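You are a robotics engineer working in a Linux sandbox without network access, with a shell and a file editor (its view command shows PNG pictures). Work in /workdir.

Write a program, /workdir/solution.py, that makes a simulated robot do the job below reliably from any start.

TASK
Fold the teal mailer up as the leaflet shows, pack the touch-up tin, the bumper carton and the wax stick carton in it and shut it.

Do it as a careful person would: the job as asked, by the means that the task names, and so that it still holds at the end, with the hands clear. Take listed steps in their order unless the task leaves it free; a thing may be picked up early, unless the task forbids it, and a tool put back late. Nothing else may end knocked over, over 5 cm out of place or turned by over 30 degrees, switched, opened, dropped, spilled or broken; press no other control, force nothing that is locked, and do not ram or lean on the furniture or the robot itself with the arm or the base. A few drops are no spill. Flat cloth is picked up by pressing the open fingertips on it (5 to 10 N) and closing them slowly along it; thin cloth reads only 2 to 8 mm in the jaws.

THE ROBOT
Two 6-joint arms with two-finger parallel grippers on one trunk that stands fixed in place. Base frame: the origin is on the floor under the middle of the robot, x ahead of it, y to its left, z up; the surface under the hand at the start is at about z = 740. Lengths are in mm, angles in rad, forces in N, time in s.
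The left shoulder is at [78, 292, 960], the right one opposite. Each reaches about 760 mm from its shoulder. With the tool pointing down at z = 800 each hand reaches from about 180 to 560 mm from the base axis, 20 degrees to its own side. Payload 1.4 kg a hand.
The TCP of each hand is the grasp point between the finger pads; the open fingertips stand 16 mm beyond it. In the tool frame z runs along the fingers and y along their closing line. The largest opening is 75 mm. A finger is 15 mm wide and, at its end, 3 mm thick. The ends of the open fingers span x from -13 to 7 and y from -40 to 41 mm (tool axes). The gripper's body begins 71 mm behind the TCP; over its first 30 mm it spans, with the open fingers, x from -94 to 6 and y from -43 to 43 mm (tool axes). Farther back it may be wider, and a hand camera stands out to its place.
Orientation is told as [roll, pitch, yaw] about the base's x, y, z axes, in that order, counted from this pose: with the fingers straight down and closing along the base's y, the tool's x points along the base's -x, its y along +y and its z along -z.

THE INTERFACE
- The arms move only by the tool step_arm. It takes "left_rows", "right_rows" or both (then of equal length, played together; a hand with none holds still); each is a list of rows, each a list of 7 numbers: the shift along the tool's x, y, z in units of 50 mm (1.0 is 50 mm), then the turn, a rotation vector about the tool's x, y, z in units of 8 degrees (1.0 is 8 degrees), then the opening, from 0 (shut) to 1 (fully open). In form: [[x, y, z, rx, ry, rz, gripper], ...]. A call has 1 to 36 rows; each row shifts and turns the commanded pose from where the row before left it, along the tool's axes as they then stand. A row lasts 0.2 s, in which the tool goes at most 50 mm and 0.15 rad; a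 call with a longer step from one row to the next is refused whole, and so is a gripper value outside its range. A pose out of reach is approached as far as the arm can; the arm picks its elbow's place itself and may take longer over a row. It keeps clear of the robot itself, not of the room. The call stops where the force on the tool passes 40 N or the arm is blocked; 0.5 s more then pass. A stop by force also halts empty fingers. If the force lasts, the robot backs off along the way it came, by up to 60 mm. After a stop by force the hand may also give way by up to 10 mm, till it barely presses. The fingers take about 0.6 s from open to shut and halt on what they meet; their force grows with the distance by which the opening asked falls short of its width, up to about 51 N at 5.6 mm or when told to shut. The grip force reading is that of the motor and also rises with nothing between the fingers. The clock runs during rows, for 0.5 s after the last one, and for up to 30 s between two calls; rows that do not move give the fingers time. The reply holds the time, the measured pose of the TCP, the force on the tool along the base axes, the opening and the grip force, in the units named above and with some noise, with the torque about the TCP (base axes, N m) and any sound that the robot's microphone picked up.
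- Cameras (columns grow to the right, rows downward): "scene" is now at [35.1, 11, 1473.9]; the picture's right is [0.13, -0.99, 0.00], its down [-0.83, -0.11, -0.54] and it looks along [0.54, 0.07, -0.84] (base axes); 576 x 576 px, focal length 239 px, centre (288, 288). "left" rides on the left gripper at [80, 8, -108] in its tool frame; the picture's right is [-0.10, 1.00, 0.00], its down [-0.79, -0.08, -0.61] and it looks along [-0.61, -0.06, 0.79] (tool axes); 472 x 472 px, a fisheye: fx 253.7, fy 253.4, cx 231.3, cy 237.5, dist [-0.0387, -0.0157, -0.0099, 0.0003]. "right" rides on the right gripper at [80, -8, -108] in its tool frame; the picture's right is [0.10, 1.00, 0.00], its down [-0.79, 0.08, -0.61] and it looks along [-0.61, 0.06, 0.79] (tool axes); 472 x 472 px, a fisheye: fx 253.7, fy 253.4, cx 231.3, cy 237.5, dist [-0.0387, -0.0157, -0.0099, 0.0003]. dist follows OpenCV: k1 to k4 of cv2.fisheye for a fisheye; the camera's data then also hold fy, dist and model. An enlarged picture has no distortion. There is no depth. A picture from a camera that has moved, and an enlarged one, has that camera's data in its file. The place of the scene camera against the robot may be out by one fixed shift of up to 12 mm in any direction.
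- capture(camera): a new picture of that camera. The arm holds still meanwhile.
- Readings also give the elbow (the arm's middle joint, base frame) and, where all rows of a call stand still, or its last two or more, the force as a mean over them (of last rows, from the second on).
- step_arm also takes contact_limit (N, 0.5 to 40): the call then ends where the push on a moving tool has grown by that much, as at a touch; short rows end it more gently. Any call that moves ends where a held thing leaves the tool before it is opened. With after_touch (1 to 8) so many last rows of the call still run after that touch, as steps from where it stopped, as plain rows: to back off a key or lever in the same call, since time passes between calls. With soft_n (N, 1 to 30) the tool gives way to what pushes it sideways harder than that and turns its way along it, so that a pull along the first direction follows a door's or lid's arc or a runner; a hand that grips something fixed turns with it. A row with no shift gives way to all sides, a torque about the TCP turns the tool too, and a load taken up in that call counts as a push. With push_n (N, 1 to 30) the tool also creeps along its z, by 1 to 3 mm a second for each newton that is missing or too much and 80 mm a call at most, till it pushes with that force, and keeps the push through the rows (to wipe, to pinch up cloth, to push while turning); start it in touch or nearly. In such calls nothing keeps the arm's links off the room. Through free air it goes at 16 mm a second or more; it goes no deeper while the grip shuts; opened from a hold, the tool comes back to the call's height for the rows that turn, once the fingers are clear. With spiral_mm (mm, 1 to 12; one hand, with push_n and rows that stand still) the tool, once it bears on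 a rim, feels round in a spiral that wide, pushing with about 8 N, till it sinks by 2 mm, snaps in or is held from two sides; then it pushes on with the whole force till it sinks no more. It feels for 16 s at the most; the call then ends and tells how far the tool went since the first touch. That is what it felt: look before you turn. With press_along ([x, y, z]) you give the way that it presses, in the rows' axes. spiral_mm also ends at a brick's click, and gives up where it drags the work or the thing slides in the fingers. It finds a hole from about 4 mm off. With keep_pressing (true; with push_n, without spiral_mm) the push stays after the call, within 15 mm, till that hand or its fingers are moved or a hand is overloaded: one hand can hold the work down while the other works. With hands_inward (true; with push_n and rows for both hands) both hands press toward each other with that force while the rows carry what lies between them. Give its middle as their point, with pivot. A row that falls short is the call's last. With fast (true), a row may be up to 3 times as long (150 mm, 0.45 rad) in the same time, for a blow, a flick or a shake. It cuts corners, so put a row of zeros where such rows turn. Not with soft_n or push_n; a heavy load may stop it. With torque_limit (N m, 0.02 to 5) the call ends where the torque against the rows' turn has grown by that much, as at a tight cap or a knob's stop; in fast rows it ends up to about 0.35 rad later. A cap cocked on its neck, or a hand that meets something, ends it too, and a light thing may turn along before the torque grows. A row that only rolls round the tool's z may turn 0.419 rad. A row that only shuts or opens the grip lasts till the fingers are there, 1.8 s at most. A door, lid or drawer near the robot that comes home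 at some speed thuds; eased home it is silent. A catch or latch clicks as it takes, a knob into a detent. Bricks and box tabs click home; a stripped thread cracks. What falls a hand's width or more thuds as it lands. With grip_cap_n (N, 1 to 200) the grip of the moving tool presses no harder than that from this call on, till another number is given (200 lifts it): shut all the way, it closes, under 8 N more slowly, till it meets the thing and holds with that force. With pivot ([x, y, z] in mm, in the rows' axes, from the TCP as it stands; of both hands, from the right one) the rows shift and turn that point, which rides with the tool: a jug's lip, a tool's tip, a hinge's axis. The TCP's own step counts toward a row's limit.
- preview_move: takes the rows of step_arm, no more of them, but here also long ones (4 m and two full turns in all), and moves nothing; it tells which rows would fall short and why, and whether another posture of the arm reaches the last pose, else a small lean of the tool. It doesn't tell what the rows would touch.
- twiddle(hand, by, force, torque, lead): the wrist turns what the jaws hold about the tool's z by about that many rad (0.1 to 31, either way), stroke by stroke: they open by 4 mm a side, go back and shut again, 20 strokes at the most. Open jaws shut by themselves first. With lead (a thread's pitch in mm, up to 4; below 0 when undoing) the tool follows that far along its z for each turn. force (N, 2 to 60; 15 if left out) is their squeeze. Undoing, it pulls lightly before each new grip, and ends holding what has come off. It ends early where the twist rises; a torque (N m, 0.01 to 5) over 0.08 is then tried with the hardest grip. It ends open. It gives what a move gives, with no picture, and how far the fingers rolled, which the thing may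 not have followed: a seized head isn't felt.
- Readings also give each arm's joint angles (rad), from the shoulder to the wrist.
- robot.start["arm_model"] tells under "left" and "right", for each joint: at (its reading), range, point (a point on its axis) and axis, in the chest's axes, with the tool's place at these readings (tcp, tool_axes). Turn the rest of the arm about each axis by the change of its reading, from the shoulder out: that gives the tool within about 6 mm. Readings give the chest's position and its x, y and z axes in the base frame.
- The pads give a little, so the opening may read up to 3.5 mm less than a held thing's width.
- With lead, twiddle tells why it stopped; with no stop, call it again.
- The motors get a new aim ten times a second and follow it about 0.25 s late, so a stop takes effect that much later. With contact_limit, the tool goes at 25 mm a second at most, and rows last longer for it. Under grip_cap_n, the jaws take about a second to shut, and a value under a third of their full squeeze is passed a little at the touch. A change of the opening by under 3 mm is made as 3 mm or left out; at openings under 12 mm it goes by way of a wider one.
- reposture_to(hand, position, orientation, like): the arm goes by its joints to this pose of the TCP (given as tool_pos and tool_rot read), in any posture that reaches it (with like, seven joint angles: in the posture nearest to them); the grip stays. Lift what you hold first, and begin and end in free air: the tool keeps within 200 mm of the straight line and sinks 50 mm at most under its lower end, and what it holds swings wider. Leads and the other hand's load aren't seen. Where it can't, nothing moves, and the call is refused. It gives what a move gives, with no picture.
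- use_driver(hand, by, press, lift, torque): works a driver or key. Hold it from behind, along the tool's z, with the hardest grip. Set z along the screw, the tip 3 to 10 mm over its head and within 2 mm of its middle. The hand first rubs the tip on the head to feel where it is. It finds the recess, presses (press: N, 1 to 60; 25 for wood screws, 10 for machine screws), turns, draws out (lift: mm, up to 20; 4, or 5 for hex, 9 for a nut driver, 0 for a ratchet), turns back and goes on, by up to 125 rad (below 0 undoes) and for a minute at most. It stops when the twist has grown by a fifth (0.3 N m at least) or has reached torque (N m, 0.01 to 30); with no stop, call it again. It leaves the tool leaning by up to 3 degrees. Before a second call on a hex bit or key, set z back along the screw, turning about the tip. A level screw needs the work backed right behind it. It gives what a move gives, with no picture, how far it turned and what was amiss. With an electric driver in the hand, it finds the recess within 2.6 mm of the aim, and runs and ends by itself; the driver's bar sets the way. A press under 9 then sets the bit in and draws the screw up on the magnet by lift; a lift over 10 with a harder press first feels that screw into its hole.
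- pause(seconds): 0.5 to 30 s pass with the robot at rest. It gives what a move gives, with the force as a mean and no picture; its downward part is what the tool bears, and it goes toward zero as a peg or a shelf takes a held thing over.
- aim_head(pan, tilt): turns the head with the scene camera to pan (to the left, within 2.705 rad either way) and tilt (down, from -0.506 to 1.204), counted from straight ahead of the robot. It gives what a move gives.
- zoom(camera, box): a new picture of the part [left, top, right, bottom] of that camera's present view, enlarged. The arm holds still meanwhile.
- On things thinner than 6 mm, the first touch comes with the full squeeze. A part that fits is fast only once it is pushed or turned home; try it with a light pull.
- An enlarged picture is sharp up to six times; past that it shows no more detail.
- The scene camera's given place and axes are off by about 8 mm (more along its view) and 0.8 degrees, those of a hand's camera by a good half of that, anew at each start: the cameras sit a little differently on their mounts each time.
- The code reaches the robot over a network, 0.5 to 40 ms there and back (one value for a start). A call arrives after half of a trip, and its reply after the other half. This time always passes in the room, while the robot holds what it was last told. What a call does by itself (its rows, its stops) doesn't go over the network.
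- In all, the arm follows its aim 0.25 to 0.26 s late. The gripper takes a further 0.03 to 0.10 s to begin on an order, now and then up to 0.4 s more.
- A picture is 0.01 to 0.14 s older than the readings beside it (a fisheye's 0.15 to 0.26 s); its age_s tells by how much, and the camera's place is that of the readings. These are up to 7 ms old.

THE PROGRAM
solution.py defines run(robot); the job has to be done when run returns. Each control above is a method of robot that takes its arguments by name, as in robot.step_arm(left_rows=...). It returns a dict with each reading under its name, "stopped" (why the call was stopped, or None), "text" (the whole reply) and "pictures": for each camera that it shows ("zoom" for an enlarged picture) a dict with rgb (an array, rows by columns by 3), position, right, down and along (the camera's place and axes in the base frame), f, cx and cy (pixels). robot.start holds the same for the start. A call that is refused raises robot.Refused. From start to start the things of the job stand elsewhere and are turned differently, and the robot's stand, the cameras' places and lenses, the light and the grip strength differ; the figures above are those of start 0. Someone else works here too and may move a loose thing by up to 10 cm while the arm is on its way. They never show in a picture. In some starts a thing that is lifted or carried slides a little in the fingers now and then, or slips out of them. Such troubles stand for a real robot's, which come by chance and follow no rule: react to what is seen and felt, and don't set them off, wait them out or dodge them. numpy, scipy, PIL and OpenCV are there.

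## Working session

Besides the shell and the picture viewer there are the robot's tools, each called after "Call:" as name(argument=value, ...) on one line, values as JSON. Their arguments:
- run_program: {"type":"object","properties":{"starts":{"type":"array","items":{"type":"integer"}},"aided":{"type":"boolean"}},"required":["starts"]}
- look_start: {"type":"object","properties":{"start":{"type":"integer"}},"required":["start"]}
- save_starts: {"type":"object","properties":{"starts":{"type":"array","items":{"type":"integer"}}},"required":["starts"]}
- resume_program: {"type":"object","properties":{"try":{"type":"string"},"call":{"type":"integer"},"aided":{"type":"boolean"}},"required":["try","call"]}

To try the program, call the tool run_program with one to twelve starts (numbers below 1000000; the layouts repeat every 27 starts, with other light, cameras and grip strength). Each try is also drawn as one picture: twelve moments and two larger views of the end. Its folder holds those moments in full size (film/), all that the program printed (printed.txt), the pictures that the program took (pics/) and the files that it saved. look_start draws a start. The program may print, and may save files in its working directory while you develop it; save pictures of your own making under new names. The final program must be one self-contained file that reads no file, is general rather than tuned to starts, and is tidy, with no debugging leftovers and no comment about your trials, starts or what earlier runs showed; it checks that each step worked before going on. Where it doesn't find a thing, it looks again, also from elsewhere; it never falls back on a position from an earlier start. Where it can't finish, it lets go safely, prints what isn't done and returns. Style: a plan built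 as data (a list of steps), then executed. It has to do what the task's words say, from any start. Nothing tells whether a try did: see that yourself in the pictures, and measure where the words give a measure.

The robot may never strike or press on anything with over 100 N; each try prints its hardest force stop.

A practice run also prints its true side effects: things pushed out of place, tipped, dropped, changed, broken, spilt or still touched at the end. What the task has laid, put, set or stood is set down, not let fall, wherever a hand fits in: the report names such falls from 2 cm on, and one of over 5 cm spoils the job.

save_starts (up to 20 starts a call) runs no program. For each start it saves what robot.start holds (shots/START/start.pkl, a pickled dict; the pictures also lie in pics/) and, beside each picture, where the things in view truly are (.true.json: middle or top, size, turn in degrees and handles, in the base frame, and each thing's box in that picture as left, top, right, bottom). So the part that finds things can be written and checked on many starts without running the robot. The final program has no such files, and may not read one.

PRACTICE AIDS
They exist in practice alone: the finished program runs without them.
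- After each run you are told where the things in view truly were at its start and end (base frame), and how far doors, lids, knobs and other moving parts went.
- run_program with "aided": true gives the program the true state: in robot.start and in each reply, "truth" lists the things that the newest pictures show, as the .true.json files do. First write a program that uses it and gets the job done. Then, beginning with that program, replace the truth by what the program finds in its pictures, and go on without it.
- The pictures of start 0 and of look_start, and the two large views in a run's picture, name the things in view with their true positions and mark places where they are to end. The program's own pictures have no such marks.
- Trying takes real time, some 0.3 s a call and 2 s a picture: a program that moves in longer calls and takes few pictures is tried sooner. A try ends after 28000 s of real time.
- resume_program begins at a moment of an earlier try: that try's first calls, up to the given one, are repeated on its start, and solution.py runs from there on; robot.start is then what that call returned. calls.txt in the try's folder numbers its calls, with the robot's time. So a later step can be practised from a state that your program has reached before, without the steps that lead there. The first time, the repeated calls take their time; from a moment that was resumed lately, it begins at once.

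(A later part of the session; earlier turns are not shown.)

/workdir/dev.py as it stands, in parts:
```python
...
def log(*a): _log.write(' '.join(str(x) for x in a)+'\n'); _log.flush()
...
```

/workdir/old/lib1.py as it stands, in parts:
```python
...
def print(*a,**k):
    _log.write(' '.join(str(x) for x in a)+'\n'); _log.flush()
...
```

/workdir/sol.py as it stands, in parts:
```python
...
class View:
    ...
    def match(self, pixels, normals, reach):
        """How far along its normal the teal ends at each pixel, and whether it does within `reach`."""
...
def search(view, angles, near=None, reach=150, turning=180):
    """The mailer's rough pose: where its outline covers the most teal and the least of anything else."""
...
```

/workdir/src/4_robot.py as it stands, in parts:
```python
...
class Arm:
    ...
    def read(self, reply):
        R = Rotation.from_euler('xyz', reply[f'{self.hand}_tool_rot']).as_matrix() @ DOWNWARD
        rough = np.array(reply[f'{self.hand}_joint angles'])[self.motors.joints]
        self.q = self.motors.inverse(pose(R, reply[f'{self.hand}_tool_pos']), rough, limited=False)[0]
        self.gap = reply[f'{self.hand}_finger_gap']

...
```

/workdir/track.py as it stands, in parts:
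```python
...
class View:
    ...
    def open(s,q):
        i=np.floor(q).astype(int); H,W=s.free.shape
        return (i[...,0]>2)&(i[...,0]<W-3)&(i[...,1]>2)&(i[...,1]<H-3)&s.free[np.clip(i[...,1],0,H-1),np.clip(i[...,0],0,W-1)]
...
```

```bash
cd /workdir; python3 - <<'P'
import glob,re,collections
C=collections.Counter()
for f in sorted(glob.glob('runs/1[012]*/log.txt')):
    L=open(f).read().split('\n'); step=None
    for i,l in enumerate(L):
        if l.startswith('=='): step=l.split()[1]
        if 'left the tool' in l:
            who=re.match(r'\[\d+\] (\S+)',L[i+1]); who=who and who[1]
            rel=next((x for x in L[i:] if ' release:' in x or x.startswith('RECOVER')),'')
            e=re.search(r'e\[(.*?)\]',rel); big=e and max(abs(int(x)) for x in e[1].split(','))
            C[(step,who,'big' if big and big>15 else 'small' if big is not None and e else '?')]+=1
            if step in('16','19'): print(f[5:16],step,l[3:60],who,e and e[1])
for k,v in sorted(C.items(),key=str): print(k,v)
P
```

```text
100_start7/ 16 327 stopped in row 1 (left hand): the held thing left the None None
100_start7/ 16 328 stopped in row 1 (left hand): the held thing left the turn_side:29 None
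101_start30 19 385 stopped in row 1 (right hand): the held thing left th turn_side:41 -1,0,-3
103_start36 19 486 stopped in row 1 (right hand): the held thing left th turn_side:41 1,0,-1
103_start39 16 364 stopped in row 1 (left hand): the held thing left the turn_side:41 0,-2,0
103_start40 19 364 stopped in row 1 (right hand): the held thing left th turn_side:41 0,-2,0
103_start41 16 318 stopped in row 1 (left hand): the held thing left the turn_side:41 -2,2,1
103_start42 16 332 stopped in row 1 (left hand): the held thing left the turn_side:41 -1,0,-1
103_start43 19 402 stopped in row 1 (right hand): the held thing left th turn_side:41 -2,-1,-2
106_start45 16 320 stopped in row 3 (left hand): the held thing left the turn_side:41 -1,-2,0
106_start45 16 326 stopped in row 1 (left hand): the held thing left the turn_side:41 -1,-2,0
106_start46 16 324 stopped in row 2 (left hand): the held thing left the roll_side:10 -15,22,47
106_start46 19 421 stopped in row 1 (right hand): the held thing left th turn_side:41 1,1,0
106_start47 16 310 stopped in row 1 (left hand): the held thing left the turn_side:41 0,0,-2
106_start47 19 394 stopped in row 5 (right hand): the held thing left th roll_side:12 -20,23,50
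106_start48 19 411 stopped in row 1 (right hand): the held thing left th turn_side:41 1,-1,1
106_start51 19 484 stopped in row 1 (right hand): the held thing left th turn_side:41 -1,0,2
117_start52 16 316 stopped in row 1 (left hand): the held thing left the turn_side:41 -2,2,0
117_start54 16 324 stopped in row 1 (left hand): the held thing left the turn_side:41 -1,2,0
117_start55 16 368 stopped in row 1 (left hand): the held thing left the turn_side:41 0,0,0
117_start56 16 329 stopped in row 1 (left hand): the held thing left the turn_side:41 -2,1,1
117_start57 16 349 stopped in row 1 (left hand): the held thing left the turn_side:41 0,3,-1
117_start58 19 407 stopped in row 1 (right hand): the held thing left th turn_side:41 -1,2,0
120_start60 16 410 stopped in row 1 (left hand): the held thing left the turn_side:42 -1,0,1
120_start60 19 487 stopped in row 1 (right hand): the held thing left th turn_side:42 0,2,1
120_start62 16 430 stopped in row 1 (left hand): the held thing left the turn_side:42 -1,1,1
120_start63 16 353 stopped in row 1 (left hand): the held thing left the turn_side:42 -1,1,1
120_start63 19 427 stopped in row 1 (right hand): the held thing left th turn_side:42 -1,-3,-2
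120_start64 16 343 stopped in row 1 (left hand): the held thing left the turn_side:42 -1,0,0
120_start64 19 453 stopped in row 1 (right hand): the held thing left th turn_side:42 -2,0,-1
120_start65 16 356 stopped in row 1 (left hand): the held thing left the turn_side:42 1,0,-1
120_start66 19 428 stopped in row 1 (right hand): the held thing left th turn_side:42 1,0,0
120_start67 16 327 stopped in row 1 (left hand): the held thing left the turn_side:42 -1,-1,-1
120_start67 19 400 stopped in row 1 (right hand): the held thing left th turn_side:42 -2,-1,1
121_start61 16 339 stopped in row 1 (left hand): the held thing left the turn_side:42 0,3,3
121_start62 19 505 stopped in row 1 (right hand): the held thing left th turn_side:42 1,0,-2
121_start68 16 323 stopped in row 2 (left hand): the held thing left the roll_side:12 -17,25,54
121_start68 19 412 stopped in row 1 (right hand): the held thing left th turn_side:42 0,-1,-1
121_start70 19 390 stopped in row 2 (right hand): the held thing left th turn_side:42 -2,0,1
121_start70 19 397 stopped in row 1 (right hand): the held thing left th None -2,0,1
121_start70 19 398 stopped in row 1 (right hand): the held thing left th turn_side:42 -2,0,1
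121_start71 19 383 stopped in row 1 (right hand): the held thing left th turn_side:42 1,-4,0
121_start72 16 334 stopped in row 1 (left hand): the held thing left the turn_side:42 -1,-1,1
121_start72 19 418 stopped in row 1 (right hand): the held thing left th turn_side:42 0,0,0
('16', 'roll_side:10', 'big') 1
('16', 'roll_side:12', 'big') 1
('16', 'turn_side:29', '?') 1
('16', 'turn_side:41', 'small') 11
('16', 'turn_side:42', 'small') 8
('16', None, '?') 1
('19', 'roll_side:12', 'big') 1
('19', 'turn_side:41', 'small') 8
('19', 'turn_side:42', 'small') 11
('19', None, 'small') 1
('21', 'pick:14', '?') 1
('27', 'shut_lid:29', '?') 2
('27', 'shut_lid:36', '?') 1
('27', 'shut_lid:41', '?') 4
('27', 'survey:2', '?') 1
('27', 'tuck_in:18', '?') 1
('27', 'tuck_in:23', '?') 1
('27', 'tuck_in:24', '?') 1
```

```bash
cd /workdir && wc -l src/*.py && cat src/4_robot.py
```

```text
   133 src/1_geometry.py
   116 src/2_mailer.py
   337 src/3_vision.py
   405 src/4_robot.py
   538 src/5_folding.py
   402 src/6_things.py
   159 src/7_plan.py
  2090 total
# ---- The arms ----

TIP = vec(2, 0, 16)  # the end of the shut fingers, in the tool's frame
OPEN = 75
FINGERTIP = vec(5.3, 39, 14.6)  # the corner of an open finger that the hand's camera sees, and its outlines in pixels
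FINGERTIP_OUTLINES = {-1: [(-19, 27), (-2.2, 1.3), (0, 0), (2.4, 1.5), (6.7, 17), (7.2, 40)],
                      1: [(0, 40), (-2.9, 8), (-2.3, 1.5), (0, 0), (2.3, 1.3), (22, 28.5)]}


class Chain:
    """The kinematics of an arm, with errors of its joints' readings (`bias`) and of its place (`shift`)."""

    def __init__(self, model, chest):
        self.joints = [i for i, (low, high) in enumerate(model['range']) if high > low]
        self.zero, self.limits, points, axes = (np.array(model[key])[self.joints]
                                                for key in ('at', 'range', 'point', 'axis'))
        self.points, self.axes = points + chest, axes / norm(axes, axis=1)[:, None]
        self.tool = pose(from_axes(model['tool_axes']), np.add(model['tcp'], chest))
        self.comfortable = self.limits[:, 0] + vec(3, 3, 27, 3, 3, 3) * DEG, self.limits[:, 1] - 3 * DEG
        self.bias, self.shift = np.zeros(6), np.zeros(3)

    def forward(self, q):
        """The tool's pose, its Jacobian and a point on each joint's axis."""
        X, axes, points = pose(p=self.shift), [], []
        for axis, point, angle in zip(self.axes, self.points, q + self.bias - self.zero):
            axes.append(X[:3, :3] @ axis)
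            points.append(apply(X, point))
            R = rotation(axis * angle)
            X = X @ pose(R, point - R @ point)
        X, axes, points = X @ self.tool, np.array(axes), np.array(points)
        return X, np.vstack([np.cross(axes, X[:3, 3] - points).T, axes.T]), points

    def inverse(self, goal, q, tip=(0, 0, 0), limited=True):
        """Joint angles for a pose and the error left. Out of reach, the point `tip` keeps its place and the tool leans."""
        low, high = self.comfortable if limited else (q - 9, q + 9)
        q, weights = np.clip(q, low, high), vec(1, 1, 1, 40, 40, 40)
        for _ in range(60):
            X, J, _ = self.forward(q)
            error = np.r_[apply(goal, tip) - apply(X, tip), rotvec_of(goal @ inv(X))]
            J = np.vstack([J[:3] - skew(X[:3, :3] @ tip) @ J[3:], J[3:]]) * weights[:, None]
            for _ in range(4):
                step = np.linalg.solve(J.T @ J + np.eye(6), J.T @ (weights * error))
                stuck = (q <= low) & (step < 0) | (q >= high) & (step > 0)
                if not stuck.any():
                    break
                J[:, stuck] = 0
            q = np.clip(q + step * min(1, .3 / (np.abs(step).max() + 1e-12)), low, high)
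            if np.abs(step).max() < 1e-4:
                break
        return q, norm(np.r_[error[:3], error[3:] / DEG])


def hand_parts(hand, gap):
    """The gripper as convex bodies in the tool's frame."""
    side = -SIDE[hand]
    sections = [cuboid(xs, (gap / 2, gap / 2 + thickness), (z,)) for xs, thickness, z in
                (((-2, 5), 3, 16), ((-32, 6), 10, -28), ((-62, 6), 24, -57), ((-82, 6), 24, -57), ((-82, 6), 24, -71))]
    fingers = [np.vstack(sections[k:k + 2]) * (1, sign, 1) for sign in (1, -1) for k in (0, 1, 3)]
    body = [cuboid((-88, 5), (-43, 43), (-68, -88)), cylinder((-43.5, 0, -88), (-43.5, 0, -190), 29)]
    camera = [cylinder((-20, 0, -132), (85, 8 * side, -118), 6, 4),
              cuboid((-12, 12), (-12, 12), (-24, 0)) @ turn('y', -37.7).T + (80, 8 * side, -108)]
    return fingers + body, camera + [cuboid((-94, -65), (-13, 13), (-85, -112))]


class Way:
    """A waypoint of the right hand; the left hand takes its mirror image.

    The tool's point `tip` goes to `at`, by `step` in a row at most. There the tool has the orientation `R` and the
    opening `gap` (None: as before) and exerts `force`, and the card's `creases` should have the given angles.
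    """

    def __init__(self, at, R, gap=None, force=(0, 0, 0), tip=TIP, creases=None, step=25):
        self.at, self.R, self.gap, self.force, self.tip = vec(*at), R, gap, vec(*force), vec(*tip)
        self.creases, self.step = creases or {}, step

    def moved(self, shift, step=25):
        return Way(self.at + shift, self.R, self.gap, tip=self.tip, step=step)

    def of(self, hand):
        """The pose of the tip, the tip in the tool's frame and the force, for this hand."""
        across, tool = mirror(hand), vec(1, SIDE[hand], 1)
        return pose(across[:, None] * self.R * tool, self.at * across), self.tip * tool, self.force * across


class Arm:
    """One arm. Its soft joints are sent ahead of their goal by what friction, weight and the wanted force take."""

    STIFFNESS = vec(80, 80, 80, 12, 10, 10) * 1000  # N mm per rad

    def __init__(self, hand, start):
        self.hand, side = hand, -SIDE[hand]
        self.motors, self.chain = (Chain(start['arm_model'][hand], start['chest position']) for _ in range(2))
        self.mount = pose(from_axes([(-.097 * side, .995, 0), (-.787, -.077 * side, -.612), (-.609, -.06 * side, .791)]),
                          (80, 8 * side, -108))
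        self.calibrated = False
        self.read(start)
        self.home = self.goal = self.q
        self.sent, self.opening, self.tip = self.now, self.gap, TIP
        self.lead, self.load = np.zeros(6), np.zeros(3)

    @property
    def now(self):
        return self.chain.forward(self.q)[0]

    @property
    def wanted(self):
        return self.chain.forward(self.goal)[0]

    def read(self, reply):
        R = Rotation.from_euler('xyz', reply[f'{self.hand}_tool_rot']).as_matrix() @ DOWNWARD
        rough = np.array(reply[f'{self.hand}_joint angles'])[self.motors.joints]
        self.q = self.motors.inverse(pose(R, reply[f'{self.hand}_tool_pos']), rough, limited=False)[0]
        self.gap = reply[f'{self.hand}_finger_gap']

    def lag(self):
        """How far each joint trails its command when it turns down and when it turns up."""
        X, J, points = self.chain.forward(self.goal)
        torque = np.zeros(6)
        for centre, mass, n in ((apply(X, (-35, 0, -110)), 1, 6), (points[3], .6, 3), (points[2], .9, 2)):
            torque[:n] += mass * 9.81e-3 * np.sum(np.cross(centre - points, (0, 0, -1)) * J[3:].T, 1)[:n]
        friction = vec(8.2, 6.7, 9.4, 13.6, 14.7, 14.3) + vec(0, 2.6, 2.3, 7.7, 15.8, 0) * np.abs(torque)
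        sag = vec(0, .6, .3, 3.5, 11.4, 0) * torque
        return (-friction - sag) / 1000, (friction - sag) / 1000

    def command(self):
        """The pose and the opening to send for the present goal."""
        X, J, _ = self.chain.forward(self.goal)
        torque = J.T @ np.r_[self.load, np.cross(X[:3, :3] @ self.tip, self.load)]
        q = np.clip(self.goal + self.lead + torque / self.STIFFNESS, *(self.chain.limits + (.01, -.01)).T)
        return self.motors.forward(q)[0], self.opening

    def follow(self, X):
        """Takes a pose as the new goal and gives its command."""
        before, self.goal = self.goal, self.chain.inverse(X, self.goal, self.tip)[0]
        (low, high), lead = self.lag(), self.lead + 8 * (self.goal - before)
        self.lead = np.where(self.goal > before, np.minimum(lead, high), np.maximum(lead, low))
        return self.command()

    def trim(self):
        """Gives a command that makes up for what the joints still miss of their goal."""
        error, (low, high) = self.goal - self.q, self.lag()
        lead = np.select([error > .0012, error < -.0012],
                         [np.maximum(self.lead + error, high), np.minimum(self.lead + error, low)], self.lead)
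        self.lead = np.clip(lead, 2 * low, 2 * high)
        return self.command()

    def halt(self):
        """Takes the place where the arm has stopped as its goal."""
        self.goal, self.load = self.q, np.zeros(3)
        self.lead = self.motors.inverse(self.sent, self.q, limited=False)[0] - self.q

    def parts(self, q=None, gap=None):
        """The arm as convex bodies: those that its own camera sees, and the others, with the upper arm last."""
        X, J, points = self.chain.forward(self.q if q is None else q)
        seen, unseen = ([apply(X, part) for part in parts] for parts in hand_parts(self.hand, self.gap if gap is None else gap))
        wrist, pitch_axis, yaw_axis = apply(X, (-43.5, 0, -185)), J[3:, 3], J[3:, 4]
        out = yaw_axis * np.sign((wrist - points[3]) @ yaw_axis)
        return seen, unseen + [cylinder(wrist + 32 * out, wrist + 92 * out, 36) + 6 * X[:3, 2],
                               cylinder(wrist - 45 * out, wrist + 45 * out, 25),
                               cylinder(points[3] - 33 * pitch_axis, points[3] + 33 * pitch_axis, 33),
                               cylinder(points[2], points[3], 30), cylinder(points[1], points[2], 35)]

    def parts_at(self, way, frame):
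        """The corners of the forearm and hand at a waypoint; None if that is out of reach or too near the stand."""
        X, tip, _ = way.of(self.hand)
        q, error = self.chain.inverse(frame @ X @ pose(p=-tip), self.home, tip)
        corners = np.vstack(sum(self.parts(q, OPEN), [])[:-1])
        return corners if error < 1 and not ((corners[:, 0] < 197) & (corners[:, 2] < 920)).any() else None

    def calibrate(self, picture):
        """Corrects the camera's place on the hand by where it shows the open fingertips."""
        view, side = View(picture, self.mount), -SIDE[self.hand]
        shade = np.log(cv2.GaussianBlur(view.rgb[..., 1].astype(np.float32), (0, 0), .6) + 10)
        tips, pixels, clearness = np.array([FINGERTIP * (1, sign, 1) for sign in (-1, 1)]), [], []
        for sign, pixel in zip((-1, 1), view.pixels(tips)):
            points, normals = [], []
            for a, b in itertools.pairwise(np.array(FINGERTIP_OUTLINES[sign * side]) * (side, 1)):
                count = int(min(norm(b - a) / 2 + 3, 10))
                points += [a + (b - a) * (i + .5) / count for i in range(count)]
                normals += [(b - a)[::-1] * (side, -side) / norm(b - a)] * count
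            for span, step in ((20, 1), (1, .1)):
                trials = pixel + np.array(list(itertools.product(np.arange(-span, span + .01, step), repeat=2)))
                edge = trials[:, None] + points
                score = np.clip(view.sample(shade, edge + normals) - view.sample(shade, edge - normals), -.2, .9).mean(1)
                pixel = trials[score.argmax()]
            pixels.append(pixel)
            clearness.append(score.max())
        fit = least_squares(lambda shift: (view.pixels(tips - shift) - pixels).ravel(), np.zeros(3))
        if min(clearness) > .25 and np.abs(fit.fun).max() < 1.5:
            self.mount, self.calibrated = pose(p=fit.x) @ self.mount, True


# ---- The robot and what it knows ----

class Bot:
    """Moves and looks. A Kalman filter holds the errors of the mailer's place (3) and of each arm (6 joints, 3 shifts)."""

    def __init__(self, robot):
        self.robot = robot
        self.arms = {hand: Arm(hand, robot.start) for hand in HANDS}
        for hand, arm in self.arms.items():
            arm.calibrate(robot.start['pictures'][hand])
        self.head_error = np.eye(4)
        self.errors = np.zeros(21)
        self.covariance = np.diag(np.r_[1, 1, .01, np.tile(np.r_[vec(.7, 1, 1, 3, 3, 4) * DEG, 6, 4, 3], 2)] ** 2)
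        self.mailer, self.angles = None, dict.fromkeys(CREASES, 0.)
        self.site = None  # where the mailer is to lie
        self.near_limit = self.far_limit = None  # the table is known to be free between these distances
        self.items, self.packed, self.latched = {}, set(), set()
        self.hold = self.carried = None
        self.clicks = 0

    def where(self, hand):
        """The hand's tip in the mailer's frame, in the right hand's terms."""
        arm = self.arms[hand]
        return apply(inv(self.mailer) @ arm.now, arm.tip) * mirror(hand)

    def miss(self, hand, frame=None):
        """How far the hand's tip is from its goal, in the right hand's terms."""
        arm, frame = self.arms[hand], self.mailer if frame is None else frame
        return (apply(arm.now, arm.tip) - apply(arm.wanted, arm.tip)) @ frame[:3, :3] * mirror(hand)

    def angle(self, hand, crease):
        return self.angles[crease if crease in PANELS else f'{hand} {crease}']

    def shape(self, hand, panel, **creases):
        """The pose of a panel in the right hand's terms, with some creases at other angles than now."""
        name, = sided(hand, {panel: None})
        flip = pose(np.diag(mirror(hand)))
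        return flip @ fold({**self.angles, **sided(hand, creases)})[name] @ flip

    def take(self, reply):
        self.clicks += str(reply.get('heard')).count('click')
        for arm in self.arms.values():
            arm.read(reply)

    def wait(self, seconds):
        self.take(self.robot.pause(seconds=seconds))

    def go(self, hand, *ways, **how):
        """Moves one hand, or 'both' alike, through waypoints."""
        self.move({h: ways for h in HANDS if hand in (h, 'both')}, **how)

    def move(self, paths, frame=None, settle=1, trim=0, **options):
        """Moves the hands through their waypoints in step, rests for `settle` rows and trims up to `trim` times."""
        frame, commands = self.mailer if frame is None else frame, {hand: [] for hand in paths}
        for ways in zip(*paths.values()):
            legs, rows = [], 1
            for hand, way in zip(paths, ways):
                arm = self.arms[hand]
                X, arm.tip, force = way.of(hand)
                start, end = arm.wanted @ pose(p=arm.tip), frame @ X
                rows = max(rows, math.ceil(norm(end[:3, 3] - start[:3, 3]) / way.step - .01),
                           math.ceil(norm(rotvec_of(inv(start) @ end)) / DEG / 6 - .01))
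                legs.append((arm, start, end, arm.opening if way.gap is None else way.gap, frame[:3, :3] @ force))
                self.angles.update(sided(hand, way.creases))
            for arm, start, end, gap, force in legs:
                for t, opening, load in zip(sweep(0, 1, rows), sweep(arm.opening, gap, rows), sweep(arm.load, force, rows)):
                    arm.opening, arm.load = opening, load
                    commands[arm.hand].append(arm.follow(blend(start, end, t) @ pose(p=-arm.tip)))
        self.send({hand: rows + rows[-1:] * settle for hand, rows in commands.items()}, **options)
        for _ in range(trim):
            if astray := [hand for hand in paths if norm(self.miss(hand, frame)) > 1]:
                self.send({hand: [self.arms[hand].trim()] * 2 for hand in astray})

    def send(self, commands, **options):
        """Plays equally long lists of commanded poses and openings, as rows that the robot accepts."""
        done, count = 0, len(next(iter(commands.values())))
        while done < count:
            rows, sent, numbers = {h: [] for h in commands}, {h: [self.arms[h].sent] for h in commands}, []
            while done < count and len(numbers) < 36:
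                moves = {hand: inv(sent[hand][-1]) @ commands[hand][done][0] for hand in commands}
                parts = math.ceil(max(max(norm(X[:3, 3]) / 49, norm(rotvec_of(X)) / .148, .1) for X in moves.values()))
                for hand, X in moves.items():
                    shift, twist = X[:3, 3] / parts, rotvec_of(X) / parts
                    sent[hand].append(sent[hand][-1] @ pose(rotation(twist), shift))
                    rows[hand].append(np.r_[shift / 50, twist / (8 * DEG), np.clip(commands[hand][done][1] / OPEN, 0, 1)].tolist())
                numbers.append(done)
                done += parts == 1
            reply = self.robot.step_arm(**{f'{hand}_rows': x for hand, x in rows.items()}, **options)
            self.take(reply)
            stop, fell_short = reply['stopped'] or '', self.note_sent(reply, sent)
            if 'left the tool' in stop:  # card that springs from the fingers ends a call too
                done = min(numbers[int(re.search(r'row (\d+)', stop)[1]) - 1] + 1, count - 1)
            elif stop or fell_short:
                for hand, arm in self.arms.items():
                    if hand in commands or f'({hand} hand)' in stop:
                        arm.halt()
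                raise Trouble('a hand was held up')

    def note_sent(self, reply, sent):
        """Keeps track of the pose that each arm was last told; true if a row fell short."""
        reports = {hand: re.search(r'row (\d+):.*?short by ([\d.]+) mm and ([\d.]+) rad',
                                   reply.get(f'{hand} hand out of reach, approached as far as the arm can', ''))
                   for hand in sent}
        last = min(int(report[1]) if report else len(sent[hand]) - 1 for hand, report in reports.items())
        for hand, report in reports.items():
            arm, (before, after) = self.arms[hand], sent[hand][last - 1:last + 1]
            if report and int(report[1]) == last:
                shift, twist = norm(after[:3, 3] - before[:3, 3]), norm(rotvec_of(inv(before) @ after)) + 1e-9
                missing = float(report[2]) / shift if shift > 100 * twist else float(report[3]) / twist
                after = blend(before, after, max(1 - missing, 0))
            arm.sent = after
        for hand, arm in self.arms.items():
            if reply['stopped'] and (hand in sent or f'({hand} hand)' in reply['stopped']):
                arm.sent = arm.motors.forward(arm.q)[0]
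        return any(reports.values())

    def reposture(self, hand, way, frame):
        """Sends an arm to a waypoint by its joints; whatever stopped it before, its command is then known again."""
        arm = self.arms[hand]
        X, arm.tip, arm.load = way.of(hand)
        arm.goal = arm.chain.inverse(frame @ X @ pose(p=-arm.tip), arm.home, arm.tip)[0]
        arm.lead = np.mean(arm.lag(), 0)
        sent, like = arm.command()[0], np.zeros(7)
        like[arm.motors.joints] = arm.goal
        orientation = Rotation.from_matrix(sent[:3, :3] @ DOWNWARD).as_euler('xyz')
        self.take(self.robot.reposture_to(hand=hand, position=sent[:3, 3].tolist(), orientation=orientation.tolist(),
                                          like=like.tolist()))
        arm.sent = sent

    def view(self, hand):
        """A new picture from a hand's camera."""
        arm, picture = self.arms[hand], self.robot.capture(camera=hand)['pictures'][hand]
        if not arm.calibrated and arm.gap > OPEN - 1:
            arm.calibrate(picture)
        return View(picture, arm.now @ arm.mount, sum(self.arms[OTHER[hand]].parts(), []), arm.parts()[0])

    def head_view(self, centre, half_width):
        """A new enlarged picture from the head, of so many pixels to either side of a point."""
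        whole = self.robot.capture(camera='scene')['pictures']['scene']
        u, v = View(whole, self.head_error @ camera_pose(whole)).pixels(centre)
        box = np.clip([u - half_width, v - half_width, u + half_width, v + half_width], 0, len(whole['rgb']))
        picture = self.robot.zoom(camera='scene', box=box.tolist())['pictures']['zoom']
        parts = [part for arm in self.arms.values() for part in sum(arm.parts(), [])]
        return View(picture, self.head_error @ camera_pose(picture), parts)

    def align_head(self, view):
        """Corrects the head camera's pose by where it shows the mailer."""
        fit = refine(view, inv(view.pose) @ self.mailer, np.diag(np.repeat([12, DEG], 3) ** 2), self.angles, self.slack())
        if agreement(fit) > .45:
            corrected = self.mailer @ inv(fit.pose)
            self.head_error, view.pose = corrected @ inv(view.pose) @ self.head_error, corrected

    def slack(self):
        return {name: .5 if abs(angle) < 1 else 1 if name in self.fast() else 3 for name, angle in self.angles.items()}

    def fast(self):
        """The creases that latched side walls hold fast, with their angles."""
        held = {'outer': 90, 'top': 81, 'inner': 99, 'front ear': 90, 'back ear': 90, 'front': 89.5, 'back': 89}
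        return {name: angle for hand in self.latched for name, angle in sided(hand, held).items()}

    def doubt(self, distance, angle):
        self.covariance[:3, :3] += np.diag(vec(distance, distance, angle * DEG) ** 2)

    def place(self, mailer):
        """Takes a rough pose for the mailer and forgets the last one."""
        self.mailer, self.covariance[:3], self.covariance[:, :3] = mailer, 0, 0
        self.doubt(15, 2)

    def look(self, hand, loose=(), moved=1.5, enough=.6):
        """Looks at the mailer with a hand's camera, and searches round it if it is not as expected."""
        if not self.observe(hand, self.view(hand), loose, moved, enough=enough):
            view, expected = self.view(hand), self.mailer
            found = search(view, self.angles, expected, 130, 30)
            if not (self.observe(hand, view, loose, 2 * moved, found, .75 * enough) and close(self.mailer, expected, 25, 8)):
                raise Trouble('the mailer is not as expected')

    def observe(self, hand, view, loose=(), moved=1.5, start=None, enough=.45):
        """Corrects the mailer's place, its creases and the arm's errors by a picture; false if they do not fit it.

        `loose` tells by how many degrees some creases may be off, and `moved` how far the mailer may have slid.
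        """
        arm, slack = self.arms[hand], {**self.slack(), **sided(hand, dict(loose))}
        own = slice(3, 12) if hand == 'left' else slice(12, 21)
        self.doubt(moved, moved / 3)
        tool, J, _ = arm.chain.forward(arm.q)
        back = view.pose[:3, :3].T

        def twist_about(point):
            return np.block([[back, -back @ skew(view.pose[:3, 3] - point)], [0 * back, back]])

        H = np.zeros((6, 21))
        H[:, :3] = twist_about(self.mailer[:3, 3])[:, [0, 1, 5]]
        H[:, own] = -twist_about(tool[:3, 3]) @ np.c_[J, np.eye(6, 3)]
        backlash = twist_about(apply(tool, TIP)) * np.repeat([1.3, .4 * DEG], 3)
        spread = H @ self.covariance @ H.T + backlash @ backlash.T
        fit = best_fit(view, self.mailer, spread, self.angles, slack, start)
        if agreement(fit) < enough:
            return False
        gain = self.covariance @ H.T @ inv(spread)
        change = gain @ fit.twist
        self.covariance -= gain @ (spread - fit.covariance) @ gain.T
        self.errors += change
        self.mailer = flat(*(self.mailer[:2, 3] + change[:2]), yaw_of(self.mailer) + change[2] / DEG)
        for each, part in zip(self.arms.values(), change[3:].reshape(2, 9)):
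            each.chain.bias, each.chain.shift = each.chain.bias + part[:6], each.chain.shift + part[6:]
        # Whatever the filter leaves unexplained is taken up by the shift, so that the tip is right where it is now.
        arm.chain.shift = self.errors[own][6:].copy()
        arm.chain.shift += apply(self.mailer @ inv(arm.mount @ fit.pose), arm.tip) - apply(arm.now, arm.tip)
        self.angles.update({name: fit.angles[name] for name in CREASES
                            if slack[name] > 1 and fit.spread[name] < .7 * slack[name]})
        return True
```

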